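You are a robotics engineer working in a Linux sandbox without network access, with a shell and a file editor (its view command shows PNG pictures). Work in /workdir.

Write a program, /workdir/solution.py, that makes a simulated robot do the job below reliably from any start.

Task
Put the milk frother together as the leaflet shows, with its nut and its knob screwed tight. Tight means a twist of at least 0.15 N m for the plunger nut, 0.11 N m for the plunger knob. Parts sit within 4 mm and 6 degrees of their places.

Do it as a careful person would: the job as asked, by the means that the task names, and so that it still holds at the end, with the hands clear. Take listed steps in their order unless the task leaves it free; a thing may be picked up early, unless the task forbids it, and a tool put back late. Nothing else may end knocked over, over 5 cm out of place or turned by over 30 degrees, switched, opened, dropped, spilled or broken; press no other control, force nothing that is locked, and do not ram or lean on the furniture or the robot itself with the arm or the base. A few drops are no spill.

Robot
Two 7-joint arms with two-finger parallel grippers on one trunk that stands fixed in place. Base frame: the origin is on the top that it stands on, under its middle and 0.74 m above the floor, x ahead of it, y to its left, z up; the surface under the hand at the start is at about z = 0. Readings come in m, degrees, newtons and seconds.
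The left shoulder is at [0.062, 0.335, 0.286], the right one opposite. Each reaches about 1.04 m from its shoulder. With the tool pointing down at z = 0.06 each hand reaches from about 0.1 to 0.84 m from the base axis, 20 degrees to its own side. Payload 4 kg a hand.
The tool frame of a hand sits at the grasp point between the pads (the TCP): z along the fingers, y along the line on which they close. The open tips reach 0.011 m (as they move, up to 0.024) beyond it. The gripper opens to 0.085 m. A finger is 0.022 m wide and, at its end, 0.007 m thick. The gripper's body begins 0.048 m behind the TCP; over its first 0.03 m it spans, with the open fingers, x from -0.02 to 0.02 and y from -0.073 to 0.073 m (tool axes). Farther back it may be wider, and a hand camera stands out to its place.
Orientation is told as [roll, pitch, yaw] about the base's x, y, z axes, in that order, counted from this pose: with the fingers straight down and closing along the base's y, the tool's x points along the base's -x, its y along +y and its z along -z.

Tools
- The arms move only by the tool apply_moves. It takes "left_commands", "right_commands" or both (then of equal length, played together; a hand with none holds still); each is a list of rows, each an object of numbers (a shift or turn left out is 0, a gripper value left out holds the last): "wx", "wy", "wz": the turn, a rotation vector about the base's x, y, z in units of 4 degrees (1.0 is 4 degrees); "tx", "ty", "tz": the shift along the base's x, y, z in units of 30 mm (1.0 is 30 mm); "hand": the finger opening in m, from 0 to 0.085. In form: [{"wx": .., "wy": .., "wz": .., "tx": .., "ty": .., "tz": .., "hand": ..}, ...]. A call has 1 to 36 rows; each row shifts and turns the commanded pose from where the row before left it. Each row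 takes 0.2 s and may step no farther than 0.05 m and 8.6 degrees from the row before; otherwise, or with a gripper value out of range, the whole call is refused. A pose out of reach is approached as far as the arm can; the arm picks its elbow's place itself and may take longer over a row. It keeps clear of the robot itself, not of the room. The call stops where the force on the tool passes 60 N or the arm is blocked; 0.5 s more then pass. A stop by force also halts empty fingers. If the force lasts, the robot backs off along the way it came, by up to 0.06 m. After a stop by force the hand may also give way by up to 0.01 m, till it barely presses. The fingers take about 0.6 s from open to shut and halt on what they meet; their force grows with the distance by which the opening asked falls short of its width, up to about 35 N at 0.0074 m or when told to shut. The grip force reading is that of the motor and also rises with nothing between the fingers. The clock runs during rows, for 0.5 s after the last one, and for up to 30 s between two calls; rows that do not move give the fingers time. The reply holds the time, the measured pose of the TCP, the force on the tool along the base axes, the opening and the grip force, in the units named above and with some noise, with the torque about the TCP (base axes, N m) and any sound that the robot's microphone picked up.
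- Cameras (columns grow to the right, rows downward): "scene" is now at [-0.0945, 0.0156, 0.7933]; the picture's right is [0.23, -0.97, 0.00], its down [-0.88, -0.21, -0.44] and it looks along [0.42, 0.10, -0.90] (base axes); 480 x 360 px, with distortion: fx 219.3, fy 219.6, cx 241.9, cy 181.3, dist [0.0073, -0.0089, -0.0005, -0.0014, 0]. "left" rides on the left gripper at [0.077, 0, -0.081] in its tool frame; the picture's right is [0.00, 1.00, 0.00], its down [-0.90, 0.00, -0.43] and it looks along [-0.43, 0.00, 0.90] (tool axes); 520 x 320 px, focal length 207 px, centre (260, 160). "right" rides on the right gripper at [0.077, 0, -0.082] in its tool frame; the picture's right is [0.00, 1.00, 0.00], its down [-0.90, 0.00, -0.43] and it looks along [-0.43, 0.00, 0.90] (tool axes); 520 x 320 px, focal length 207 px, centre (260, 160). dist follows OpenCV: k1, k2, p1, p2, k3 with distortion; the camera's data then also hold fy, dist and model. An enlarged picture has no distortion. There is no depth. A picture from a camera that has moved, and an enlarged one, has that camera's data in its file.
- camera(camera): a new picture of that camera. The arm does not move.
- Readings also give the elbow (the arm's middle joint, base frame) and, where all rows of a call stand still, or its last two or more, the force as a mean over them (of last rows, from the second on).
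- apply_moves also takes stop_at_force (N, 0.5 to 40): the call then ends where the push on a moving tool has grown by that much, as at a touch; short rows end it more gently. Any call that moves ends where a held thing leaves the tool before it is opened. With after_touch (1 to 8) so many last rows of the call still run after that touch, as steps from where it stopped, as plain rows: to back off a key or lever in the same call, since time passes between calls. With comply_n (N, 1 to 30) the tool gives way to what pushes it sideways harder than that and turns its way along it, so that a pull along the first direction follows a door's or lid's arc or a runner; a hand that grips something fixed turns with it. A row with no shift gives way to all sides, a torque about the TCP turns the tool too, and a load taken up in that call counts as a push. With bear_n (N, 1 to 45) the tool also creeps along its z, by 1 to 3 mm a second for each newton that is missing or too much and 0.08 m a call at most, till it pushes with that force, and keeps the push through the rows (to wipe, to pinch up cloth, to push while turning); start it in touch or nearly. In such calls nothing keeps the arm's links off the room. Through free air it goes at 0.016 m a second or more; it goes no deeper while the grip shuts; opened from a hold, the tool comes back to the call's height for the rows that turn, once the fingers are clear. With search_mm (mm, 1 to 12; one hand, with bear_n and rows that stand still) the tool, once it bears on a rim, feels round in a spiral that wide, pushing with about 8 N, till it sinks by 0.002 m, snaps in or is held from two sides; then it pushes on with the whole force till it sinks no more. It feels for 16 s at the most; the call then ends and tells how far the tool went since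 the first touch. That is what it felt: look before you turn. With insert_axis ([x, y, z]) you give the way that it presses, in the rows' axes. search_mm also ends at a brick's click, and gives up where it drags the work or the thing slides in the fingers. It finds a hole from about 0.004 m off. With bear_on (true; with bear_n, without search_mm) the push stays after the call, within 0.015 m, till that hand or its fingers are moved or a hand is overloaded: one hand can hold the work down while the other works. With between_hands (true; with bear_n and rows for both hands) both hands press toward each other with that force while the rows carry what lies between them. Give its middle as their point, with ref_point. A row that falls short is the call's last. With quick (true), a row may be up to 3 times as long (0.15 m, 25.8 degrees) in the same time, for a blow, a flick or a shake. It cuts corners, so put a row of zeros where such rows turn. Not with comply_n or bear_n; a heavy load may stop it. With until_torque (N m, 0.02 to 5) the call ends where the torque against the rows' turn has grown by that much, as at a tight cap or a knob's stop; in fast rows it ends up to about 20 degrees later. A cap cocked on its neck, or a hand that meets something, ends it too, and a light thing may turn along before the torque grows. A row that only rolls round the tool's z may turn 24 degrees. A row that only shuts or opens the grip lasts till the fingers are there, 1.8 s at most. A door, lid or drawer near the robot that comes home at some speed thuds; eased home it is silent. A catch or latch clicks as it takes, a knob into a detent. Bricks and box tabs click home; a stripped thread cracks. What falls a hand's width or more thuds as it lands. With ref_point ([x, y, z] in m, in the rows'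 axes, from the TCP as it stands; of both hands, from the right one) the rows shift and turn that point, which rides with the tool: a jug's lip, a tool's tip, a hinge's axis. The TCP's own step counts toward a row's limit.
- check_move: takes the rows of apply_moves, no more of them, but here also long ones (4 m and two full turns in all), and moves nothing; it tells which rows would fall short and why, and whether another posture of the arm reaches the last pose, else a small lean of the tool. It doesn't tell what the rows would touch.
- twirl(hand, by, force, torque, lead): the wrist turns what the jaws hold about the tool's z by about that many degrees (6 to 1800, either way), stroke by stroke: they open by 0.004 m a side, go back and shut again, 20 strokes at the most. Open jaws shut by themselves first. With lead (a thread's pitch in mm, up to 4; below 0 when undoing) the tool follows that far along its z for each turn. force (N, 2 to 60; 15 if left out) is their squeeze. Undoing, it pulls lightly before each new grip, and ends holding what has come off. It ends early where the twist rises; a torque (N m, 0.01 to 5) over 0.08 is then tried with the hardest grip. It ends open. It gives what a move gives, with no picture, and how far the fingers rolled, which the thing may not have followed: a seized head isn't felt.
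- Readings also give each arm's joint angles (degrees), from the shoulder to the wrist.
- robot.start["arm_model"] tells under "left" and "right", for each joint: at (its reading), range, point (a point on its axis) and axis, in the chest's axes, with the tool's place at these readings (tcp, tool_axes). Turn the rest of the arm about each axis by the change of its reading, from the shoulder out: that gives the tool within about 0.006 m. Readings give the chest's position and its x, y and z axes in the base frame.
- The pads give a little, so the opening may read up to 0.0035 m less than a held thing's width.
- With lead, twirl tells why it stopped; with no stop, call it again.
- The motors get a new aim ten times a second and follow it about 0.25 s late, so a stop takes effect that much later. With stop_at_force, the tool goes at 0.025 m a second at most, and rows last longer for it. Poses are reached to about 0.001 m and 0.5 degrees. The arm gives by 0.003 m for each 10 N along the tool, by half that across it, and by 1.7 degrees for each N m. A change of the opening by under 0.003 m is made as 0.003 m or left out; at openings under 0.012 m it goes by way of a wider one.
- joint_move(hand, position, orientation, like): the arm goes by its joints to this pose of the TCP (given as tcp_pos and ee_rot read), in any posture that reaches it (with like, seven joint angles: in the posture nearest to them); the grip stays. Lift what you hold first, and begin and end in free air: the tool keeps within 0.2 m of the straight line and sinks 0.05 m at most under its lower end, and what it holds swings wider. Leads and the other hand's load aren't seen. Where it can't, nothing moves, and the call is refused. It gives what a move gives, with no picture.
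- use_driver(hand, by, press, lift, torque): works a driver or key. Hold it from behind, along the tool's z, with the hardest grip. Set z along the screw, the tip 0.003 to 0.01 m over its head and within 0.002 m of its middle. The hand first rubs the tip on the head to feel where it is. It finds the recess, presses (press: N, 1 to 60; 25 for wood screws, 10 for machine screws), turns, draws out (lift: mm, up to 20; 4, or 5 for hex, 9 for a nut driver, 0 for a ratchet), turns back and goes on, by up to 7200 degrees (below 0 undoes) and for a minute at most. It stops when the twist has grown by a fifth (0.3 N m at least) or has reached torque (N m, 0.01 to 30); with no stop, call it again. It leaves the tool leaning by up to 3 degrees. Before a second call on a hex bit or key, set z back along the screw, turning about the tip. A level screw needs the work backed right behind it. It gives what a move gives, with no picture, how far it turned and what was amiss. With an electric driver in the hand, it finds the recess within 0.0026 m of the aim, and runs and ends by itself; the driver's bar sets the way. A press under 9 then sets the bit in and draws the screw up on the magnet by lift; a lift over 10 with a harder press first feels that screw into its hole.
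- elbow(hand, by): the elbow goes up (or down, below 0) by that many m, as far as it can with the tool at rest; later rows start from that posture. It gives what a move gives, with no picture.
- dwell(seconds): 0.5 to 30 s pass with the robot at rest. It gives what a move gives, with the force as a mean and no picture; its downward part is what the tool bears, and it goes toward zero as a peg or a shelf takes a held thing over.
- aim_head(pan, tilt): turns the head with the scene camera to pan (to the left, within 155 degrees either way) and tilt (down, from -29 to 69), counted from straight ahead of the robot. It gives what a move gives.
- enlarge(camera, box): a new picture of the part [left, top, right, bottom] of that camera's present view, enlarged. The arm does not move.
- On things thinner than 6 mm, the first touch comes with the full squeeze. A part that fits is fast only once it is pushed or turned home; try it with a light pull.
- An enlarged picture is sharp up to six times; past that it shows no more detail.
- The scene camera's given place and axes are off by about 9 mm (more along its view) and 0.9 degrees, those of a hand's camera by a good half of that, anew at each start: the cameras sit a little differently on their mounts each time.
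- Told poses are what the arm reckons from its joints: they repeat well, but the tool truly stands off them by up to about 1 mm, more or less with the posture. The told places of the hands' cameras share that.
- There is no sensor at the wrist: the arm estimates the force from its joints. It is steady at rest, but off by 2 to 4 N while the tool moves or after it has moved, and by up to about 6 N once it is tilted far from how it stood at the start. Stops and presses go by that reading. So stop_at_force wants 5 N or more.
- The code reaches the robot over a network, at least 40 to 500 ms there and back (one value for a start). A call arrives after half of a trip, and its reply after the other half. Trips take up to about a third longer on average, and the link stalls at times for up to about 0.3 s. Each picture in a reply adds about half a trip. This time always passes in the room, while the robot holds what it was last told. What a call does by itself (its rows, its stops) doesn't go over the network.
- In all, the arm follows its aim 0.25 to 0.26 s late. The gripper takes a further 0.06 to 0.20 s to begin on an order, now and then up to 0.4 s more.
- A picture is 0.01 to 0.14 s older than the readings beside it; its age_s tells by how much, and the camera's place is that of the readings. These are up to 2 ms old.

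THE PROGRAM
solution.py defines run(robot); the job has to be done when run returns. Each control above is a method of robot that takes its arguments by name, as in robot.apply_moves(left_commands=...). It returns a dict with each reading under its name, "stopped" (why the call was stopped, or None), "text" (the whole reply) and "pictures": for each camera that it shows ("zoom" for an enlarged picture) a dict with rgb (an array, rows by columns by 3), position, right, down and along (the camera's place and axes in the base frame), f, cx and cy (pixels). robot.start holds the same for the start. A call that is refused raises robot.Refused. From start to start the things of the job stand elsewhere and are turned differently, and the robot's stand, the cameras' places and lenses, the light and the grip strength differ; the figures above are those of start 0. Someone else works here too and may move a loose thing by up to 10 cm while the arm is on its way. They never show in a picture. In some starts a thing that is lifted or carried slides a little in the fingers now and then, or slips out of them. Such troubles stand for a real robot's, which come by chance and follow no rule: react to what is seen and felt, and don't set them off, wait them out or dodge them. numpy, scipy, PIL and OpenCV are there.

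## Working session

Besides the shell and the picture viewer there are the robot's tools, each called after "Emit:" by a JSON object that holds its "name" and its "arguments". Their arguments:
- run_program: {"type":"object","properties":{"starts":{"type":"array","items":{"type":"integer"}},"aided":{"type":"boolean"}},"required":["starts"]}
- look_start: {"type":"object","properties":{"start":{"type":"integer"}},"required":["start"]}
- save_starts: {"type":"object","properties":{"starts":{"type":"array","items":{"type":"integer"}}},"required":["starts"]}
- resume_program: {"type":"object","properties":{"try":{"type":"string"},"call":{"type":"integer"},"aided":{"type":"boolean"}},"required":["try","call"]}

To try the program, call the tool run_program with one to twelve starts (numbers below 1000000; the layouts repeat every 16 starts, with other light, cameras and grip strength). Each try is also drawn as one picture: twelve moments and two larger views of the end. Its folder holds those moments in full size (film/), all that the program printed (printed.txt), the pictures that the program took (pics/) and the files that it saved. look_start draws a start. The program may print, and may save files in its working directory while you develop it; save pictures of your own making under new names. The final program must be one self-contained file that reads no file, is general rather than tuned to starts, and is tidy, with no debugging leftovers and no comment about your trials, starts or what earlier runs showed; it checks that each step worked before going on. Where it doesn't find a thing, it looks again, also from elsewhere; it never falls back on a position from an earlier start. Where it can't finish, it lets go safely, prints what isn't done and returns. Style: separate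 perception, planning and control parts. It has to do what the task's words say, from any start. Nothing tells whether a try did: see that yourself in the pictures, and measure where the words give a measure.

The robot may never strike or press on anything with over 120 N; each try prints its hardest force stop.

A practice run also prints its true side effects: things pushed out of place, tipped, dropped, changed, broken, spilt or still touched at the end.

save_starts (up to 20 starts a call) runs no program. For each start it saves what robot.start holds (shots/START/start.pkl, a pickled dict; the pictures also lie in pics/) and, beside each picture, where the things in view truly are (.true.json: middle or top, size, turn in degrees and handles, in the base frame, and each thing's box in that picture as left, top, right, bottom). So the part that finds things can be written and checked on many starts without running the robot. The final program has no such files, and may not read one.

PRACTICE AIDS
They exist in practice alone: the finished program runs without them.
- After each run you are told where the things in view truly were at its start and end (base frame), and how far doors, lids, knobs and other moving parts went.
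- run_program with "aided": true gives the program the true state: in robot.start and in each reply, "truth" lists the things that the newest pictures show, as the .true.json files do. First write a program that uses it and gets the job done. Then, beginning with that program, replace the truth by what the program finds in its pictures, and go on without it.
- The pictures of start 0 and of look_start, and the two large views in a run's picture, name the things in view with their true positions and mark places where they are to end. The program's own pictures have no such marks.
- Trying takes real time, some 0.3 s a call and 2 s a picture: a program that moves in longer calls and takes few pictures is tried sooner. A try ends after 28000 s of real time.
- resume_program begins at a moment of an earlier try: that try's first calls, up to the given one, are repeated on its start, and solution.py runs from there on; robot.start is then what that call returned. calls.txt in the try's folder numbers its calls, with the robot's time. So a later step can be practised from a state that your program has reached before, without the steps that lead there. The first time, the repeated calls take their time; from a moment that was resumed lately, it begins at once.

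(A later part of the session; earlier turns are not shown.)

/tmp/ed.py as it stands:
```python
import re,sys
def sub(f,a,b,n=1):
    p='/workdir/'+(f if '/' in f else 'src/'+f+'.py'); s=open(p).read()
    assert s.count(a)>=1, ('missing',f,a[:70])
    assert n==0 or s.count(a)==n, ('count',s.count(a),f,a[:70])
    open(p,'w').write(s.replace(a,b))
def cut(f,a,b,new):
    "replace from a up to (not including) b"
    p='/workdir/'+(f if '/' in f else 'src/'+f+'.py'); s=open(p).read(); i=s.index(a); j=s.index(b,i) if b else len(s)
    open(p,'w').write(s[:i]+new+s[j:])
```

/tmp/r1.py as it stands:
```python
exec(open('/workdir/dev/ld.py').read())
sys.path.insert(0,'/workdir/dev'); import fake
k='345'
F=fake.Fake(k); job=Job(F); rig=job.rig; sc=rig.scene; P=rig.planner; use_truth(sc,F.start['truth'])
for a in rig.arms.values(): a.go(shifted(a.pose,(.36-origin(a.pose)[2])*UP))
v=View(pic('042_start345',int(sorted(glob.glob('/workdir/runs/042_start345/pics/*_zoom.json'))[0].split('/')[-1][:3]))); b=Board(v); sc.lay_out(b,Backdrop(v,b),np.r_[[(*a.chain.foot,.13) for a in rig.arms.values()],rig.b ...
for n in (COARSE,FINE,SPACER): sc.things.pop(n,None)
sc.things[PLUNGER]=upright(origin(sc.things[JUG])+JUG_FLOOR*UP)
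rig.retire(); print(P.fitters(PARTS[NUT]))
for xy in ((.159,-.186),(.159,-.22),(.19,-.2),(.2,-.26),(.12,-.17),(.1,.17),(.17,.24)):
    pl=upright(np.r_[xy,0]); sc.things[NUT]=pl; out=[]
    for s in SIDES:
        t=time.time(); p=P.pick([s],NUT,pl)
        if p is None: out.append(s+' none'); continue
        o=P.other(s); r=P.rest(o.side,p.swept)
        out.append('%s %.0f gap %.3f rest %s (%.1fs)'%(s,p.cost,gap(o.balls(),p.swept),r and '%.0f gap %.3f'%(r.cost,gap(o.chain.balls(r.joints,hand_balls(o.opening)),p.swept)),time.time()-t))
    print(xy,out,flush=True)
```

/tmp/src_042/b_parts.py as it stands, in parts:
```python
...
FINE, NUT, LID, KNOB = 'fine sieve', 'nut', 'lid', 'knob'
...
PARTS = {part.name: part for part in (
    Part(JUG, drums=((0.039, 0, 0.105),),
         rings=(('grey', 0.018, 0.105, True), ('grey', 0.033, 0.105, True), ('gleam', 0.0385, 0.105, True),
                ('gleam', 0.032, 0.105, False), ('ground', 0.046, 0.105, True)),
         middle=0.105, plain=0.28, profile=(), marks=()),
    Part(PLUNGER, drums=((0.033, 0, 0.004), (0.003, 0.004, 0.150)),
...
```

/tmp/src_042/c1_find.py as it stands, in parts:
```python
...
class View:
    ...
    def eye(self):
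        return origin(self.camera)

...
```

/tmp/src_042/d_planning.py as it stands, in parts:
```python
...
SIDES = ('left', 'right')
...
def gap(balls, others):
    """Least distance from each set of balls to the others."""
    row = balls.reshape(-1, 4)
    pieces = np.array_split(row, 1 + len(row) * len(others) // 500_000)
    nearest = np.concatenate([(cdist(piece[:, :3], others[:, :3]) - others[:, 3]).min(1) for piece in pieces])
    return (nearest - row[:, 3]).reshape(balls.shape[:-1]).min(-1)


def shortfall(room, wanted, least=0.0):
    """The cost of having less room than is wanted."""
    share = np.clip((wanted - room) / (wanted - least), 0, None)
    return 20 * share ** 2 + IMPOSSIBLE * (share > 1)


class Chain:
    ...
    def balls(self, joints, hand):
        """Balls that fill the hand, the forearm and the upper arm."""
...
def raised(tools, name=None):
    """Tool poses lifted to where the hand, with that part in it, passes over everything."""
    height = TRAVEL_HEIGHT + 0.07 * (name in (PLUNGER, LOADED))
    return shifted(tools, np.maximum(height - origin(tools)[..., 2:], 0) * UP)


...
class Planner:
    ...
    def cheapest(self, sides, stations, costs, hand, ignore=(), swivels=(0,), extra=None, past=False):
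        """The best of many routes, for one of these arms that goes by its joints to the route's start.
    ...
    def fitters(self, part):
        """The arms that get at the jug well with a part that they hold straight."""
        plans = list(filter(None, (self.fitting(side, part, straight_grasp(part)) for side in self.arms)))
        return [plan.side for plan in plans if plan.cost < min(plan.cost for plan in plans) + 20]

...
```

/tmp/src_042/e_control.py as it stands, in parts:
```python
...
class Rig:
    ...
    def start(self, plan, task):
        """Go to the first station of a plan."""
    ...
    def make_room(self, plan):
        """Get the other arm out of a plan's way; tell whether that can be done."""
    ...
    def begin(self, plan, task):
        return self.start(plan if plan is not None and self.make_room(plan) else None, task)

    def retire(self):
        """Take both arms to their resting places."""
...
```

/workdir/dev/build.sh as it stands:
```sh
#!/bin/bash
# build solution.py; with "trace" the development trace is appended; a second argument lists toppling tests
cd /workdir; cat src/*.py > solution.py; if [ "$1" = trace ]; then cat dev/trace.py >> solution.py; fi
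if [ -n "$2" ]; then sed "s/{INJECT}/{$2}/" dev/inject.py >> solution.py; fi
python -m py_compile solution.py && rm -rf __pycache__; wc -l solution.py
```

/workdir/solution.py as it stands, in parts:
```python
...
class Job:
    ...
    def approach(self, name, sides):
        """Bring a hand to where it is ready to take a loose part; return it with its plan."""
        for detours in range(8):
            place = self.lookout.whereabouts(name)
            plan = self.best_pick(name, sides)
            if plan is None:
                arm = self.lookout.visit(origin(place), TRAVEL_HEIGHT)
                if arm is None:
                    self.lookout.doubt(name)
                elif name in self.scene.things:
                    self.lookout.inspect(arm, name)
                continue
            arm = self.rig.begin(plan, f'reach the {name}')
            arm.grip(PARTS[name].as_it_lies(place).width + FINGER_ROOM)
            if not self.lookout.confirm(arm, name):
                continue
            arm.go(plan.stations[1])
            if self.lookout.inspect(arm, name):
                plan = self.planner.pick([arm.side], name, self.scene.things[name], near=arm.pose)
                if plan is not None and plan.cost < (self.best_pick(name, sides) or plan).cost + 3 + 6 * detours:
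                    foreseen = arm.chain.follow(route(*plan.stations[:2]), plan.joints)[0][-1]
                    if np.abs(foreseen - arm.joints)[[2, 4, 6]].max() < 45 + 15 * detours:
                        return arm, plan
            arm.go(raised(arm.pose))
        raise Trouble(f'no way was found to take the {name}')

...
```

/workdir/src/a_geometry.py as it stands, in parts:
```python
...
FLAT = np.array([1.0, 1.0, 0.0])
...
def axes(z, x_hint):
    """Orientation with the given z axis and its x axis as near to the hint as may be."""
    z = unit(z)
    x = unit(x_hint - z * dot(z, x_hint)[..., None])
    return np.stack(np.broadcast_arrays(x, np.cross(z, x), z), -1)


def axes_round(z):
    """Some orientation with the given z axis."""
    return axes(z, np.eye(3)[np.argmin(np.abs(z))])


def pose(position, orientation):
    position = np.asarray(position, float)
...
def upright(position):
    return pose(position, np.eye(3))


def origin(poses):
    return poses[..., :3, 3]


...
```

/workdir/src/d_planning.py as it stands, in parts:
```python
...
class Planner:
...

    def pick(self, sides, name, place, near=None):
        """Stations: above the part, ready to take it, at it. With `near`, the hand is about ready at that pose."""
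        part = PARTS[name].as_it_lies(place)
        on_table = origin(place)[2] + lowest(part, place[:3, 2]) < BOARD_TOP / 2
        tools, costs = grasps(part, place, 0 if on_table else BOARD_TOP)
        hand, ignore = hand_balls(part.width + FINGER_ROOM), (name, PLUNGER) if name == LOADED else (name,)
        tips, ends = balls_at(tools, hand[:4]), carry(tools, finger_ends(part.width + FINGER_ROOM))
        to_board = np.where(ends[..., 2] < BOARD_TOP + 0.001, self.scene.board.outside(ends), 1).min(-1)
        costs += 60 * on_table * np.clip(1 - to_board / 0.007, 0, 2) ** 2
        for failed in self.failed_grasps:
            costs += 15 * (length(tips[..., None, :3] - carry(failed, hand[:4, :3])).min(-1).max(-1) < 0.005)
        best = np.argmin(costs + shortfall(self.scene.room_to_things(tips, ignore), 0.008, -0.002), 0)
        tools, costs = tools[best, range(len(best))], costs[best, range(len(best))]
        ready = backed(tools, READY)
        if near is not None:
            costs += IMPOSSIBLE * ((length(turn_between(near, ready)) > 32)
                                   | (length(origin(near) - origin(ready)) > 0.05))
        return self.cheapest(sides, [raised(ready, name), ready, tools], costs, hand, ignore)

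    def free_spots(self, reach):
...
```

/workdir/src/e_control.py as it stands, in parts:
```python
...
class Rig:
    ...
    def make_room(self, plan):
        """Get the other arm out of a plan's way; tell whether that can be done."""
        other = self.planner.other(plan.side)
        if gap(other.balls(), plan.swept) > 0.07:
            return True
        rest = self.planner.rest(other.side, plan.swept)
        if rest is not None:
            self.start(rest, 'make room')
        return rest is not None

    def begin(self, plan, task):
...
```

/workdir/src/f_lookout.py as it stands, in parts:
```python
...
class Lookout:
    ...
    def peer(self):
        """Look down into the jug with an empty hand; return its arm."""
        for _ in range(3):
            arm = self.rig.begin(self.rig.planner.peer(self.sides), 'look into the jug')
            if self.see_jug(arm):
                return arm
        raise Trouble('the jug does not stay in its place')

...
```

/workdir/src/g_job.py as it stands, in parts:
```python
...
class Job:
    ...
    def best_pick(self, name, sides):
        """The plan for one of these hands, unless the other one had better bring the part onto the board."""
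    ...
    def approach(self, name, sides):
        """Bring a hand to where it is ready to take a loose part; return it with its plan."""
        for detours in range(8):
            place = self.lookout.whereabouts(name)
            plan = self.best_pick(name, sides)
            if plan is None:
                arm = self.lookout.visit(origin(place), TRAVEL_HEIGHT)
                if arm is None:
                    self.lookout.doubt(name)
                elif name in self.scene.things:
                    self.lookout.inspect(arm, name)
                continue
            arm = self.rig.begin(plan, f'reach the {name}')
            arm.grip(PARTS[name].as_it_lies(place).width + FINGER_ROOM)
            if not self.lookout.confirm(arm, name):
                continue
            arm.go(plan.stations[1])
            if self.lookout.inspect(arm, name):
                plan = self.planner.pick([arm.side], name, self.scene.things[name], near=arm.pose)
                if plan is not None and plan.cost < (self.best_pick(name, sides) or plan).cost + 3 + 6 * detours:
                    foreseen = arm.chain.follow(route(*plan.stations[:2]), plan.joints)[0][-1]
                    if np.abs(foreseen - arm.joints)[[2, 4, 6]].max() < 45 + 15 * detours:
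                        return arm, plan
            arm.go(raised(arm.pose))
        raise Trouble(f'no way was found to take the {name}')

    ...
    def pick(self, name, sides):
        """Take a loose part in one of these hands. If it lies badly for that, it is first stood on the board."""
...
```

```bash
cd /workdir; cat > /tmp/e4.py <<'E'
exec(open('/tmp/ed.py').read())
sub('a_geometry','''def axes_round(z):
    """Some orientation with the given z axis."""
    return axes(z, np.eye(3)[np.argmin(np.abs(z))])


''','')
sub('d_planning','def pick(self, sides, name, place, near=None):','def pick(self, sides, name, place, near=None, **options):')
sub('d_planning','''        return self.cheapest(sides, [raised(ready, name), ready, tools], costs, hand, ignore)
''','''        return self.cheapest(sides, [raised(ready, name), ready, tools], costs, hand, ignore, **options)

    def pick_past(self, name, place):
        """The same for either arm, round the other one, which stays where it is."""
        plans = []
        for side in self.arms:
            other = self.other(side).balls()
            plans.append(self.pick([side], name, place, past=True,
                                   extra=lambda _, swept: shortfall(gap(swept, other).min(-1), 0.06, 0.03)))
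        return min(filter(None, plans), key=lambda plan: plan.cost, default=None)
''')
sub('e_control','''        if gap(other.balls(), plan.swept) > 0.07:
            return True
        rest = self.planner.rest(other.side, plan.swept)
        if rest is not None:
            self.start(rest, 'make room')
        return rest is not None
''','''        room = gap(other.balls(), plan.swept)
        rest = None if room > 0.07 else self.planner.rest(other.side, plan.swept)
        if rest is not None:
            self.start(rest, 'make room')
        return rest is not None or room > 0.02
''')
sub('g_job','''            plan = self.best_pick(name, sides)
            if plan is None:
                arm = self.lookout.visit''','''            plan = self.best_pick(name, sides)
            if plan is not None and not self.rig.make_room(plan):
                plan = self.planner.pick_past(name, place)
            if plan is None:
                arm = self.lookout.visit''')
E
python /tmp/e4.py; awk 'length>120' src/*
cat > /tmp/r3.py <<'E'
exec(open('/tmp/r1.py').read().split('rig.retire()')[0])
rng=np.random.default_rng(int(sys.argv[1]))
for i in range(12):
    try:
        sc.things[NUT]=upright(np.r_[.167,-.056,0]+rng.normal(0,.03,3)*FLAT); rig.begin(P.pick(['left'],NUT,sc.things[NUT]),'a')
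        del sc.things[NUT]; rig.begin(P.peer(SIDES),'peer'); rig.retire()
    except Trouble as e: print('prep',e)
    pl=upright(np.r_[.159,-.186,0]+rng.normal(0,.02,3)*FLAT); sc.things[NUT]=pl; fs=P.fitters(PARTS[NUT])
    p=job.best_pick(NUT,fs); o=P.other(p.side); g=gap(o.balls(),p.swept); old=g>.07 or P.rest(o.side,p.swept) is not None
    out='%s %s %.0f gap %.3f old %s'%(fs,p.side,p.cost,g,old)
    if not rig.make_room(p):
        p=P.pick_past(NUT,pl); out+=' PAST %s'%(p and '%s %.0f gap %.3f room %s'%(p.side,p.cost,gap(P.other(p.side).balls(),p.swept),rig.make_room(p)))
    print(origin(pl)[:2],origin(rig.arms['right'].pose)[:2],out,flush=True)
E
(timeout 70 python /tmp/r3.py 1 > /tmp/r2a.txt 2>&1 &); timeout 70 python /tmp/r3.py 2; sleep 1; cat /tmp/r2a.txt
```

```text
[ 0.1102 -0.15  ] [ 0.326 -0.283] ['left', 'right'] left 8 gap -0.061 old True
[ 0.1479 -0.1664] [ 0.326 -0.283] ['left', 'right'] left 9 gap -0.061 old True
[ 0.157  -0.1751] [ 0.3719 -0.1499] ['left', 'right'] left 9 gap -0.069 old True
[ 0.1628 -0.1794] [ 0.326 -0.283] ['left', 'right'] left 10 gap -0.018 old True
[ 0.1262 -0.2206] [ 0.2939 -0.1949] ['left', 'right'] right 15 gap -0.034 old True
[ 0.1734 -0.1818] [ 0.326 -0.283] ['left', 'right'] left 9 gap -0.062 old True
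[ 0.1506 -0.1811] [ 0.2337 -0.1231] ['left', 'right'] right 11 gap 0.069 old True
[ 0.1784 -0.1907] [ 0.2939 -0.1949] ['left', 'right'] left 9 gap -0.068 old False PAST right 22 gap 0.049 room True
[ 0.1306 -0.1829] [ 0.326 -0.283] ['left', 'right'] left 15 gap -0.046 old True
[ 0.1645 -0.1916] [ 0.326 -0.283] ['left', 'right'] left 9 gap -0.070 old True
[ 0.1569 -0.173 ] [ 0.326 -0.283] ['left', 'right'] left 6 gap -0.033 old True
[ 0.1605 -0.1558] [ 0.326 -0.283] ['left', 'right'] left 3 gap -0.041 old True
[ 0.1329 -0.1679] [ 0.326 -0.283] ['left', 'right'] left 9 gap -0.079 old True
[ 0.1649 -0.1854] [ 0.326 -0.283] ['left', 'right'] left 6 gap -0.043 old True
[ 0.171  -0.1852] [ 0.326 -0.283] ['left', 'right'] left 6 gap -0.059 old True
[ 0.1535 -0.1601] [ 0.326 -0.283] ['left', 'right'] left 4 gap -0.039 old True
[ 0.1506 -0.1817] [ 0.326 -0.283] ['left', 'right'] left 6 gap -0.041 old True
[ 0.1999 -0.1731] [ 0.326 -0.283] ['left', 'right'] left 3 gap -0.062 old True
[ 0.1612 -0.2105] [ 0.326 -0.283] ['left', 'right'] left 7 gap -0.061 old True
[ 0.1609 -0.1853] [ 0.326 -0.283] ['left', 'right'] left 6 gap -0.043 old True
[ 0.1426 -0.1714] [ 0.326 -0.283] ['left', 'right'] left 6 gap -0.032 old True
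[ 0.1586 -0.211 ] [ 0.326 -0.283] ['left', 'right'] left 7 gap -0.062 old True
[ 0.1369 -0.182 ] [ 0.326 -0.283] ['left', 'right'] left 6 gap -0.038 old True
[ 0.1641 -0.1615] [ 0.326 -0.283] ['left', 'right'] left 3 gap -0.046 old True
```

```bash
cd /workdir; cat > /tmp/e5.py <<'E'
exec(open('/tmp/ed.py').read())
sub('g_job',"arm = self.rig.begin(plan, f'reach the {name}')","arm = self.rig.start(plan, f'reach the {name}')")
E
python /tmp/e5.py; awk 'length>120' src/*; dev/build.sh; cp solution.py /tmp/solution_043.py; rm -rf /tmp/src_043; cp -r src /tmp/src_043; diff /tmp/solution_042.py solution.py; grep -c axes_round solution.py
```

```text
2242 solution.py
92,96d91
< def axes_round(z):
<     """Some orientation with the given z axis."""
<     return axes(z, np.eye(3)[np.argmin(np.abs(z))])
< 
< 
1151c1146
<     def pick(self, sides, name, place, near=None):
---
>     def pick(self, sides, name, place, near=None, **options):
1168c1163,1172
<         return self.cheapest(sides, [raised(ready, name), ready, tools], costs, hand, ignore)
---
>         return self.cheapest(sides, [raised(ready, name), ready, tools], costs, hand, ignore, **options)
> 
>     def pick_past(self, name, place):
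>         """The same for either arm, round the other one, which stays where it is."""
>         plans = []
>         for side in self.arms:
>             other = self.other(side).balls()
>             plans.append(self.pick([side], name, place, past=True,
>                                    extra=lambda _, swept: shortfall(gap(swept, other).min(-1), 0.06, 0.03)))
>         return min(filter(None, plans), key=lambda plan: plan.cost, default=None)
1506,1508c1510,1511
<         if gap(other.balls(), plan.swept) > 0.07:
<             return True
<         rest = self.planner.rest(other.side, plan.swept)
---
>         room = gap(other.balls(), plan.swept)
>         rest = None if room > 0.07 else self.planner.rest(other.side, plan.swept)
1511c1514
<         return rest is not None
---
>         return rest is not None or room > 0.02
1898a1902,1903
>             if plan is not None and not self.rig.make_room(plan):
>                 plan = self.planner.pick_past(name, place)
1906c1911
<             arm = self.rig.begin(plan, f'reach the {name}')
---
>             arm = self.rig.start(plan, f'reach the {name}')
0
```

Emit:
{"name": "run_program", "arguments": {"starts": [345,346,347,348,349,350,351,352,353,354,355]}}

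```text
start 345: the program ran to its end; ended at 1146 s after 577 calls; force stops 0; side effects: none; picture: runs/044_start345/film.png
truly, at the start (base frame, m): frother jug middle [0.324, 0.115, 0.063], turned -133.0 degrees; plunger middle [0.409, 0.17, 0.085], turned -9.0 degrees; coarse sieve middle [0.617, 0.272, 0.006], turned -42.0 degrees; fine sieve middle [0.482, 0.329, 0.012], turned -118.0 degrees; sieve spacer middle [0.302, -0.029, 0.006], turned -42.0 degrees; frother lid middle [0.254, 0.019, 0.024], turned -135.0 degrees; plunger nut middle [0.167, -0.056, 0.013], turned 132.0 degrees; plunger knob middle [0.216, 0.162, 0.023], turned 20.0 degrees; frother leaflet middle [0.505, -0.006, 0.133], turned -135.0 degrees; green board middle [0.315, 0.148, 0.005], turned -135.0 degrees
truly, at the end (base frame, m): frother jug middle [0.322, 0.116, 0.063], turned -140.0 degrees; plunger middle [0.308, 0.132, 0.089], turned 77.0 degrees; coarse sieve middle [0.308, 0.132, 0.023], turned 20.0 degrees; fine sieve middle [0.308, 0.132, 0.045], turned -143.0 degrees; sieve spacer middle [0.308, 0.132, 0.034], turned 20.0 degrees; frother lid middle [0.309, 0.131, 0.121], turned -179.0 degrees; plunger knob middle [0.308, 0.132, 0.166], turned -171.0 degrees; green board middle [0.316, 0.149, 0.005], turned -135.0 degrees; frother leaflet middle [0.505, -0.006, 0.133], turned -135.0 degrees
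Trying to put the fine sieve on the rod: the left arm was stopped: stopped (left hand): the held thing left the tool; the commanded pose is now the measured one
The frother is put together.

start 346: the program ran to its end; ended at 1021 s after 574 calls; force stops 0; side effects: none; picture: runs/044_start346/film.png
truly, at the start (base frame, m): frother jug middle [0.303, 0.175, 0.063], turned 85.0 degrees; plunger middle [0.419, 0.25, 0.085], turned -135.0 degrees; coarse sieve middle [0.483, 0.313, 0.016], turned -135.0 degrees; fine sieve middle [0.409, 0.387, 0.016], turned -135.0 degrees; sieve spacer middle [0.578, 0.41, 0.006], turned -152.0 degrees; frother lid middle [0.178, 0.013, 0.021], turned 38.0 degrees; plunger nut middle [0.077, 0.062, 0.007], turned 102.0 degrees; plunger knob middle [0.129, 0.124, 0.023], turned 31.0 degrees; frother leaflet middle [0.536, 0.042, 0.133], turned -131.0 degrees; green board middle [0.315, 0.219, 0.005], turned -135.0 degrees
truly, at the end (base frame, m): frother jug middle [0.305, 0.181, 0.063], turned 71.0 degrees; plunger middle [0.323, 0.177, 0.089], turned 98.0 degrees; coarse sieve middle [0.324, 0.177, 0.023], turned 93.0 degrees; fine sieve middle [0.323, 0.177, 0.045], turned 96.0 degrees; sieve spacer middle [0.323, 0.177, 0.034], turned 60.0 degrees; frother lid middle [0.324, 0.176, 0.121], turned 100.0 degrees; plunger knob middle [0.323, 0.177, 0.166], turned 77.0 degrees; green board middle [0.316, 0.22, 0.005], turned -135.0 degrees; frother leaflet middle [0.536, 0.042, 0.133], turned -131.0 degrees
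Trying to put the plunger into the jug: the left arm was stopped: stopped in row 5 (left hand): the held thing left the tool; the commanded pose is now the measured one
The frother is put together.

start 347: the program ran to its end; ended at 1085 s after 542 calls; force stops 0; side effects: none; picture: runs/044_start347/film.png
truly, at the start (base frame, m): frother jug middle [0.258, 0.206, 0.063], turned 23.0 degrees; plunger middle [0.32, 0.323, 0.085], turned -90.0 degrees; coarse sieve middle [0.32, 0.413, 0.016], turned -90.0 degrees; fine sieve middle [0.211, 0.384, 0.016], turned -177.0 degrees; sieve spacer middle [0.39, 0.404, 0.006], turned 21.0 degrees; frother lid middle [0.328, 0.046, 0.024], turned 167.0 degrees; plunger nut middle [0.237, -0.01, 0.013], turned -91.0 degrees; plunger knob middle [0.211, 0.06, 0.023], turned 9.0 degrees; frother leaflet middle [0.533, 0.264, 0.133], turned -86.0 degrees; green board middle [0.268, 0.228, 0.005], turned -90.0 degrees
truly, at the end (base frame, m): frother jug middle [0.264, 0.21, 0.063], turned 15.0 degrees; plunger middle [0.27, 0.193, 0.089], turned -130.0 degrees; coarse sieve middle [0.27, 0.193, 0.023], turned -91.0 degrees; fine sieve middle [0.269, 0.193, 0.045], turned -115.0 degrees; sieve spacer middle [0.269, 0.193, 0.034], turned 13.0 degrees; frother lid middle [0.27, 0.192, 0.121], turned 157.0 degrees; plunger knob middle [0.27, 0.193, 0.166], turned 168.0 degrees; green board middle [0.268, 0.228, 0.005], turned -90.0 degrees; frother leaflet middle [0.533, 0.264, 0.133], turned -86.0 degrees
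The frother is put together.

start 348: the program ran to its end; ended at 1023 s after 555 calls; force stops 0; side effects: none; picture: runs/044_start348/film.png
truly, at the start (base frame, m): frother jug middle [0.336, 0.129, 0.063], turned -135.0 degrees; plunger middle [0.419, 0.179, 0.085], turned -135.0 degrees; coarse sieve middle [0.483, 0.243, 0.016], turned -135.0 degrees; fine sieve middle [0.433, 0.367, 0.014], turned -16.0 degrees; sieve spacer middle [0.205, 0.098, 0.016], turned -158.0 degrees; frother lid middle [0.275, 0.011, 0.024], turned 30.0 degrees; plunger nut middle [0.294, 0.236, 0.017], turned -144.0 degrees; plunger knob middle [0.134, -0.095, 0.013], turned -11.0 degrees; frother leaflet middle [0.513, 0.003, 0.133], turned -134.0 degrees; green board middle [0.315, 0.148, 0.005], turned -135.0 degrees
truly, at the end (base frame, m): frother jug middle [0.336, 0.123, 0.063], turned -147.0 degrees; plunger middle [0.327, 0.138, 0.089], turned 130.0 degrees; coarse sieve middle [0.327, 0.137, 0.023], turned 84.0 degrees; fine sieve middle [0.327, 0.137, 0.045], turned 173.0 degrees; frother lid middle [0.327, 0.138, 0.121], turned 3.0 degrees; plunger nut middle [0.327, 0.138, 0.058], turned 110.0 degrees; plunger knob middle [0.327, 0.138, 0.166], turned -112.0 degrees; green board middle [0.316, 0.149, 0.005], turned -135.0 degrees; frother leaflet middle [0.513, 0.003, 0.133], turned -134.0 degrees
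The frother is put together.

start 349: the program ran to its end; ended at 1036 s after 558 calls; force stops 0; side effects: none; picture: runs/044_start349/film.png
truly, at the start (base frame, m): frother jug middle [0.287, 0.178, 0.063], turned -90.0 degrees; plunger middle [0.32, 0.273, 0.085], turned -90.0 degrees; coarse sieve middle [0.35, 0.365, 0.016], turned -59.0 degrees; fine sieve middle [0.22, 0.334, 0.016], turned 180.0 degrees; sieve spacer middle [0.189, 0.269, 0.016], turned 141.0 degrees; frother lid middle [0.296, 0.066, 0.024], turned -73.0 degrees; plunger nut middle [0.222, -0.017, 0.017], turned 88.0 degrees; plunger knob middle [0.433, 0.071, 0.014], turned 48.0 degrees; frother leaflet middle [0.532, 0.197, 0.133], turned -85.0 degrees; green board middle [0.268, 0.178, 0.005], turned -90.0 degrees
truly, at the end (base frame, m): frother jug middle [0.291, 0.178, 0.063], turned -96.0 degrees; plunger middle [0.272, 0.182, 0.089], turned -130.0 degrees; coarse sieve middle [0.272, 0.182, 0.023], turned -92.0 degrees; frother lid middle [0.273, 0.181, 0.121], turned -64.0 degrees; plunger knob middle [0.272, 0.182, 0.166], turned -132.0 degrees; green board middle [0.268, 0.178, 0.005], turned -90.0 degrees; frother leaflet middle [0.532, 0.197, 0.133], turned -85.0 degrees
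Trying to screw the knob on tight: the knob has moved in the fingers
The frother is put together.

start 350: the program ran to its end; ended at 961 s after 536 calls; force stops 0; side effects: none; picture: runs/044_start350/film.png
truly, at the start (base frame, m): frother jug middle [0.32, 0.142, 0.063], turned 169.0 degrees; plunger middle [0.425, 0.258, 0.085], turned -35.0 degrees; coarse sieve middle [0.488, 0.368, 0.006], turned -140.0 degrees; fine sieve middle [0.336, 0.289, 0.016], turned 71.0 degrees; frother lid middle [0.244, 0.015, 0.024], turned -126.0 degrees; plunger nut middle [0.212, -0.067, 0.017], turned -168.0 degrees; plunger knob middle [0.156, 0.04, 0.023], turned 50.0 degrees; frother leaflet middle [0.515, -0.016, 0.133], turned -143.0 degrees; green board middle [0.284, 0.153, 0.005], turned -126.0 degrees
truly, at the end (base frame, m): frother jug middle [0.319, 0.147, 0.063], turned 157.0 degrees; plunger middle [0.327, 0.165, 0.089], turned -22.0 degrees; coarse sieve middle [0.327, 0.165, 0.023], turned -179.0 degrees; fine sieve middle [0.327, 0.165, 0.045], turned 86.0 degrees; frother lid middle [0.327, 0.165, 0.121], turned -168.0 degrees; plunger knob middle [0.327, 0.165, 0.166], turned 164.0 degrees; green board middle [0.285, 0.153, 0.005], turned -126.0 degrees; frother leaflet middle [0.515, -0.016, 0.133], turned -143.0 degrees
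The frother is put together.

start 351: the program ran to its end; ended at 961 s after 523 calls; force stops 0; side effects: none; picture: runs/044_start351/film.png
truly, at the start (base frame, m): frother jug middle [0.329, 0.135, 0.063], turned -135.0 degrees; plunger middle [0.419, 0.179, 0.085], turned -135.0 degrees; coarse sieve middle [0.483, 0.243, 0.016], turned -135.0 degrees; fine sieve middle [0.453, 0.346, 0.014], turned 124.0 degrees; sieve spacer middle [0.288, 0.217, 0.016], turned 2.0 degrees; frother lid middle [0.237, -0.033, 0.024], turned 41.0 degrees; plunger nut middle [0.214, 0.069, 0.017], turned 26.0 degrees; plunger knob middle [0.296, 0.042, 0.023], turned -83.0 degrees; frother leaflet middle [0.498, -0.013, 0.133], turned -132.0 degrees; green board middle [0.315, 0.148, 0.005], turned -135.0 degrees
truly, at the end (base frame, m): frother jug middle [0.327, 0.128, 0.063], turned -146.0 degrees; plunger middle [0.317, 0.142, 0.089], turned 56.0 degrees; coarse sieve middle [0.317, 0.142, 0.023], turned 19.0 degrees; fine sieve middle [0.318, 0.142, 0.045], turned -113.0 degrees; frother lid middle [0.317, 0.143, 0.121], turned 0.0 degrees; plunger knob middle [0.317, 0.142, 0.166], turned 65.0 degrees; green board middle [0.316, 0.149, 0.005], turned -135.0 degrees; frother leaflet middle [0.498, -0.013, 0.133], turned -132.0 degrees
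The frother is put together.

start 352: the program ran to its end; ended at 1170 s after 673 calls; force stops 0; side effects: none; picture: runs/044_start352/film.png
truly, at the start (base frame, m): frother jug middle [0.329, 0.206, 0.063], turned -135.0 degrees; plunger middle [0.379, 0.293, 0.085], turned 24.0 degrees; coarse sieve middle [0.483, 0.313, 0.016], turned -135.0 degrees; fine sieve middle [0.393, 0.421, 0.016], turned -129.0 degrees; sieve spacer middle [0.528, 0.252, 0.008], turned -124.0 degrees; frother lid middle [0.182, 0.036, 0.024], turned 24.0 degrees; plunger nut middle [0.411, 0.156, 0.013], turned -89.0 degrees; plunger knob middle [0.078, 0.059, 0.013], turned -72.0 degrees; frother leaflet middle [0.523, 0.076, 0.133], turned -134.0 degrees; green board middle [0.315, 0.219, 0.005], turned -135.0 degrees
truly, at the end (base frame, m): frother jug middle [0.322, 0.207, 0.063], turned -145.0 degrees; plunger middle [0.31, 0.223, 0.089], turned -89.0 degrees; coarse sieve middle [0.31, 0.223, 0.023], turned 128.0 degrees; fine sieve middle [0.31, 0.223, 0.045], turned 93.0 degrees; sieve spacer middle [0.31, 0.223, 0.034], turned 78.0 degrees; frother lid middle [0.311, 0.223, 0.121], turned -46.0 degrees; plunger nut middle [0.31, 0.223, 0.058], turned -84.0 degrees; plunger knob middle [0.31, 0.223, 0.166], turned -163.0 degrees; green board middle [0.315, 0.219, 0.005], turned -135.0 degrees; frother leaflet middle [0.526, 0.072, 0.133], turned -135.0 degrees
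Trying to put the plunger into the jug: the left arm was stopped: stopped in row 11 (left hand): the held thing left the tool; the commanded pose is now the measured one
Trying to put the plunger into the jug: the left arm was stopped: stopped in row 5 (left hand): the held thing left the tool; the commanded pose is now the measured one
Trying to put the coarse sieve on the rod: the hand missed the coarse sieve
Trying to put the spacer on the rod: no way was found to take the spacer
Trying to put the spacer on the rod: the left arm was stopped: stopped in row 4 (left hand): the held thing left the tool; the commanded pose is now the measured one
Trying to put the spacer on the rod: something is in the way to the spacer
Trying to put the spacer on the rod: something is in the way to the spacer
The frother is put together.

start 353: the program ran to its end; ended at 1017 s after 569 calls; force stops 0; side effects: none; picture: runs/044_start353/film.png
truly, at the start (base frame, m): frother jug middle [0.237, 0.028, 0.063], turned -90.0 degrees; plunger middle [0.27, 0.123, 0.085], turned -90.0 degrees; coarse sieve middle [0.27, 0.213, 0.016], turned -90.0 degrees; fine sieve middle [0.217, 0.342, 0.006], turned -129.0 degrees; sieve spacer middle [0.352, 0.041, 0.006], turned 83.0 degrees; frother lid middle [0.289, -0.207, 0.023], turned -51.0 degrees; plunger nut middle [0.153, -0.113, 0.017], turned -35.0 degrees; plunger knob middle [0.186, -0.258, 0.013], turned -11.0 degrees; frother leaflet middle [0.502, 0.059, 0.133], turned -93.0 degrees; green board middle [0.218, 0.028, 0.005], turned -90.0 degrees
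truly, at the end (base frame, m): frother jug middle [0.229, 0.014, 0.063], turned -114.0 degrees; plunger middle [0.21, 0.02, 0.089], turned 155.0 degrees; sieve spacer middle [0.21, 0.021, 0.034], turned 2.0 degrees; frother lid middle [0.211, 0.021, 0.121], turned -105.0 degrees; plunger knob middle [0.21, 0.02, 0.166], turned -122.0 degrees; green board middle [0.218, 0.027, 0.005], turned -90.0 degrees; frother leaflet middle [0.502, 0.059, 0.133], turned -93.0 degrees
The frother is put together.

start 354: the program ran to its end; ended at 1056 s after 565 calls; force stops 0; side effects: none; picture: runs/044_start354/film.png
truly, at the start (base frame, m): frother jug middle [0.304, 0.152, 0.063], turned -150.0 degrees; plunger middle [0.416, 0.194, 0.085], turned 49.0 degrees; coarse sieve middle [0.483, 0.243, 0.016], turned -135.0 degrees; fine sieve middle [0.42, 0.373, 0.015], turned 53.0 degrees; sieve spacer middle [0.346, 0.228, 0.016], turned -67.0 degrees; frother lid middle [0.2, -0.033, 0.024], turned 63.0 degrees; plunger nut middle [0.378, 0.272, 0.017], turned -89.0 degrees; plunger knob middle [0.115, 0.058, 0.023], turned -8.0 degrees; frother leaflet middle [0.511, -0.008, 0.133], turned -136.0 degrees; green board middle [0.315, 0.148, 0.005], turned -135.0 degrees
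truly, at the end (base frame, m): frother jug middle [0.303, 0.154, 0.063], turned -156.0 degrees; plunger middle [0.296, 0.172, 0.089], turned 78.0 degrees; coarse sieve middle [0.296, 0.172, 0.023], turned -165.0 degrees; fine sieve middle [0.296, 0.172, 0.045], turned 115.0 degrees; sieve spacer middle [0.296, 0.172, 0.034], turned -73.0 degrees; frother lid middle [0.296, 0.172, 0.121], turned 27.0 degrees; plunger nut middle [0.296, 0.172, 0.058], turned -92.0 degrees; plunger knob middle [0.296, 0.172, 0.166], turned 166.0 degrees; green board middle [0.316, 0.149, 0.005], turned -135.0 degrees; frother leaflet middle [0.511, -0.008, 0.133], turned -136.0 degrees
Trying to put the fine sieve on the rod: the left arm was stopped: stopped (left hand): the held thing left the tool; the commanded pose is now the measured one
Trying to screw the nut tight: the left arm was stopped: stopped in row 6 (left hand): the held thing left the tool; the commanded pose is now the measured one
The frother is put together.

start 355: the program ran to its end; ended at 925 s after 529 calls; force stops 0; side effects: none; picture: runs/044_start355/film.png
truly, at the start (base frame, m): frother jug middle [0.308, 0.12, 0.063], turned 43.0 degrees; plunger middle [0.406, 0.19, 0.085], turned -132.0 degrees; coarse sieve middle [0.465, 0.257, 0.016], turned -132.0 degrees; fine sieve middle [0.165, 0.107, 0.016], turned -105.0 degrees; sieve spacer middle [0.341, 0.215, 0.016], turned -146.0 degrees; frother lid middle [0.176, -0.063, 0.02], turned 15.0 degrees; plunger nut middle [0.225, 0.171, 0.017], turned -79.0 degrees; plunger knob middle [0.248, 0.051, 0.023], turned 113.0 degrees; frother leaflet middle [0.509, 0.004, 0.133], turned -131.0 degrees; green board middle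 [0.304, 0.153, 0.005], turned -132.0 degrees
truly, at the end (base frame, m): frother jug middle [0.313, 0.135, 0.063], turned 24.0 degrees; plunger middle [0.321, 0.119, 0.089], turned -159.0 degrees; coarse sieve middle [0.321, 0.119, 0.023], turned 91.0 degrees; sieve spacer middle [0.321, 0.118, 0.034], turned 116.0 degrees; frother lid middle [0.321, 0.118, 0.121], turned 53.0 degrees; plunger knob middle [0.321, 0.119, 0.166], turned 163.0 degrees; green board middle [0.304, 0.154, 0.005], turned -132.0 degrees; frother leaflet middle [0.509, 0.004, 0.133], turned -131.0 degrees
The frother is put together.
```

```bash
cd /workdir; cmp solution.py runs/044_start355/solution.py && echo same; python - <<'E'
import cv2,numpy as np,glob
ims=[]
for s in range(346,356):
    f=sorted(glob.glob(f'/workdir/runs/044_start{s}/film.png'))[0]
    im=cv2.imread(f)[600:1000,50:590]; im=cv2.resize(im,None,fx=.7,fy=.7,interpolation=cv2.INTER_AREA); cv2.putText(im,str(s),(4,18),0,.6,(0,255,255),2); ims.append(im)
ims+= [ims[0]*0]*2
cv2.imwrite('/workdir/dev/m.png',np.vstack([np.hstack(ims[i:i+4]) for i in range(0,12,4)]))
E
```

```text
same
```

View /workdir/dev/m.png

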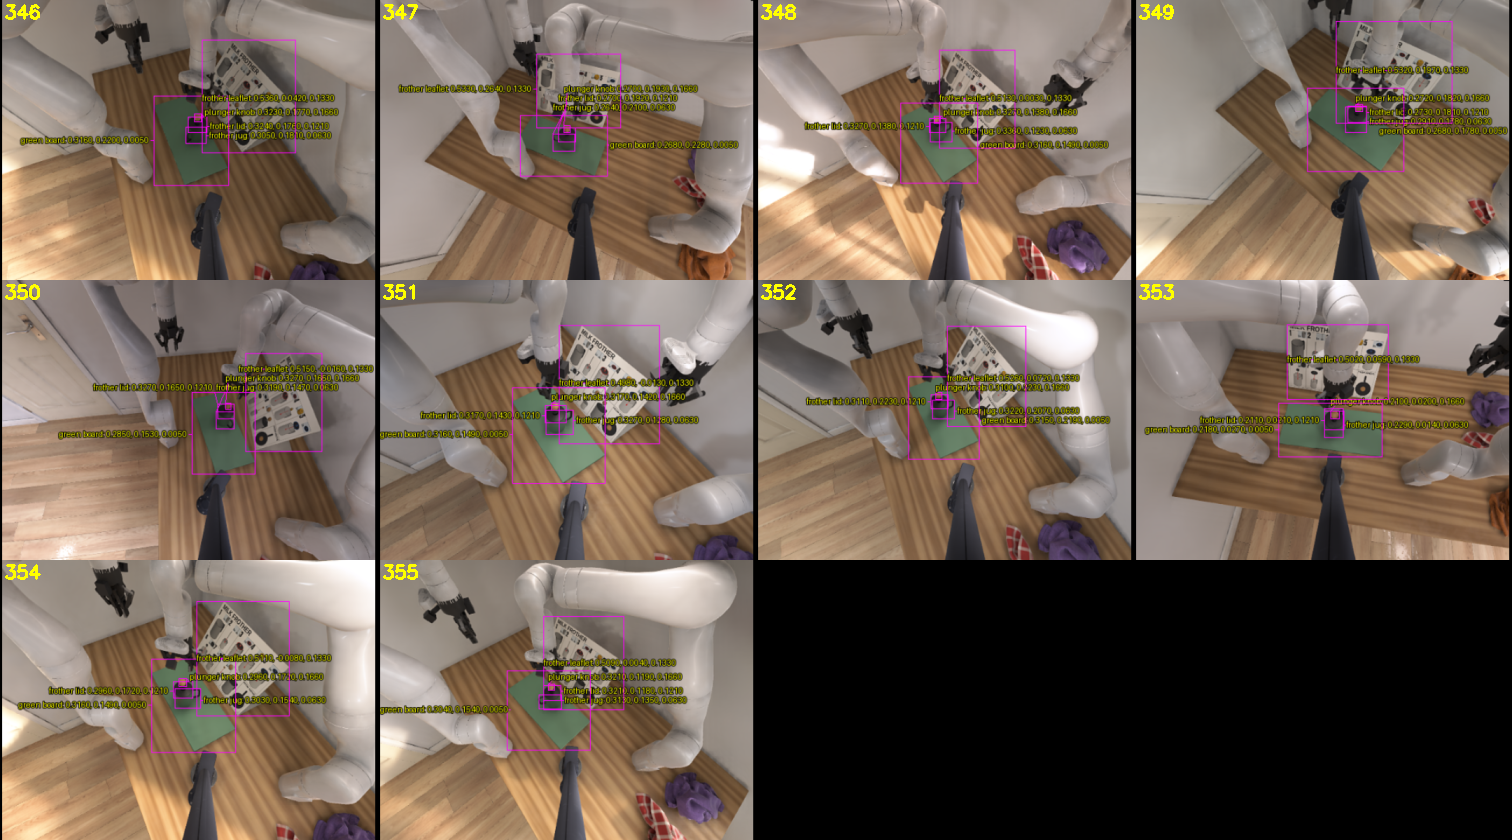

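View /workdir/runs/044_start352/film.png

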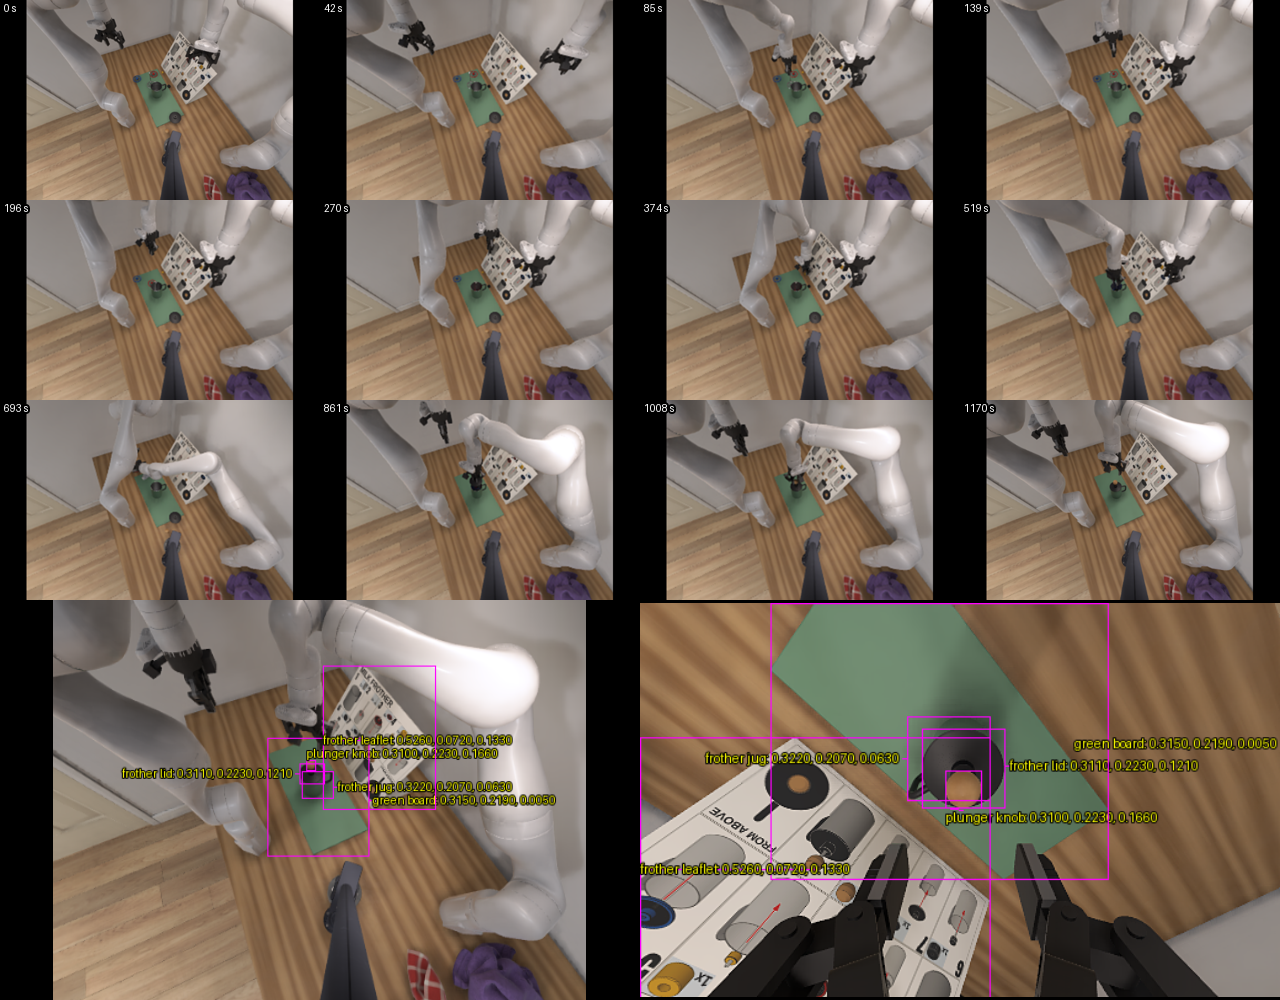

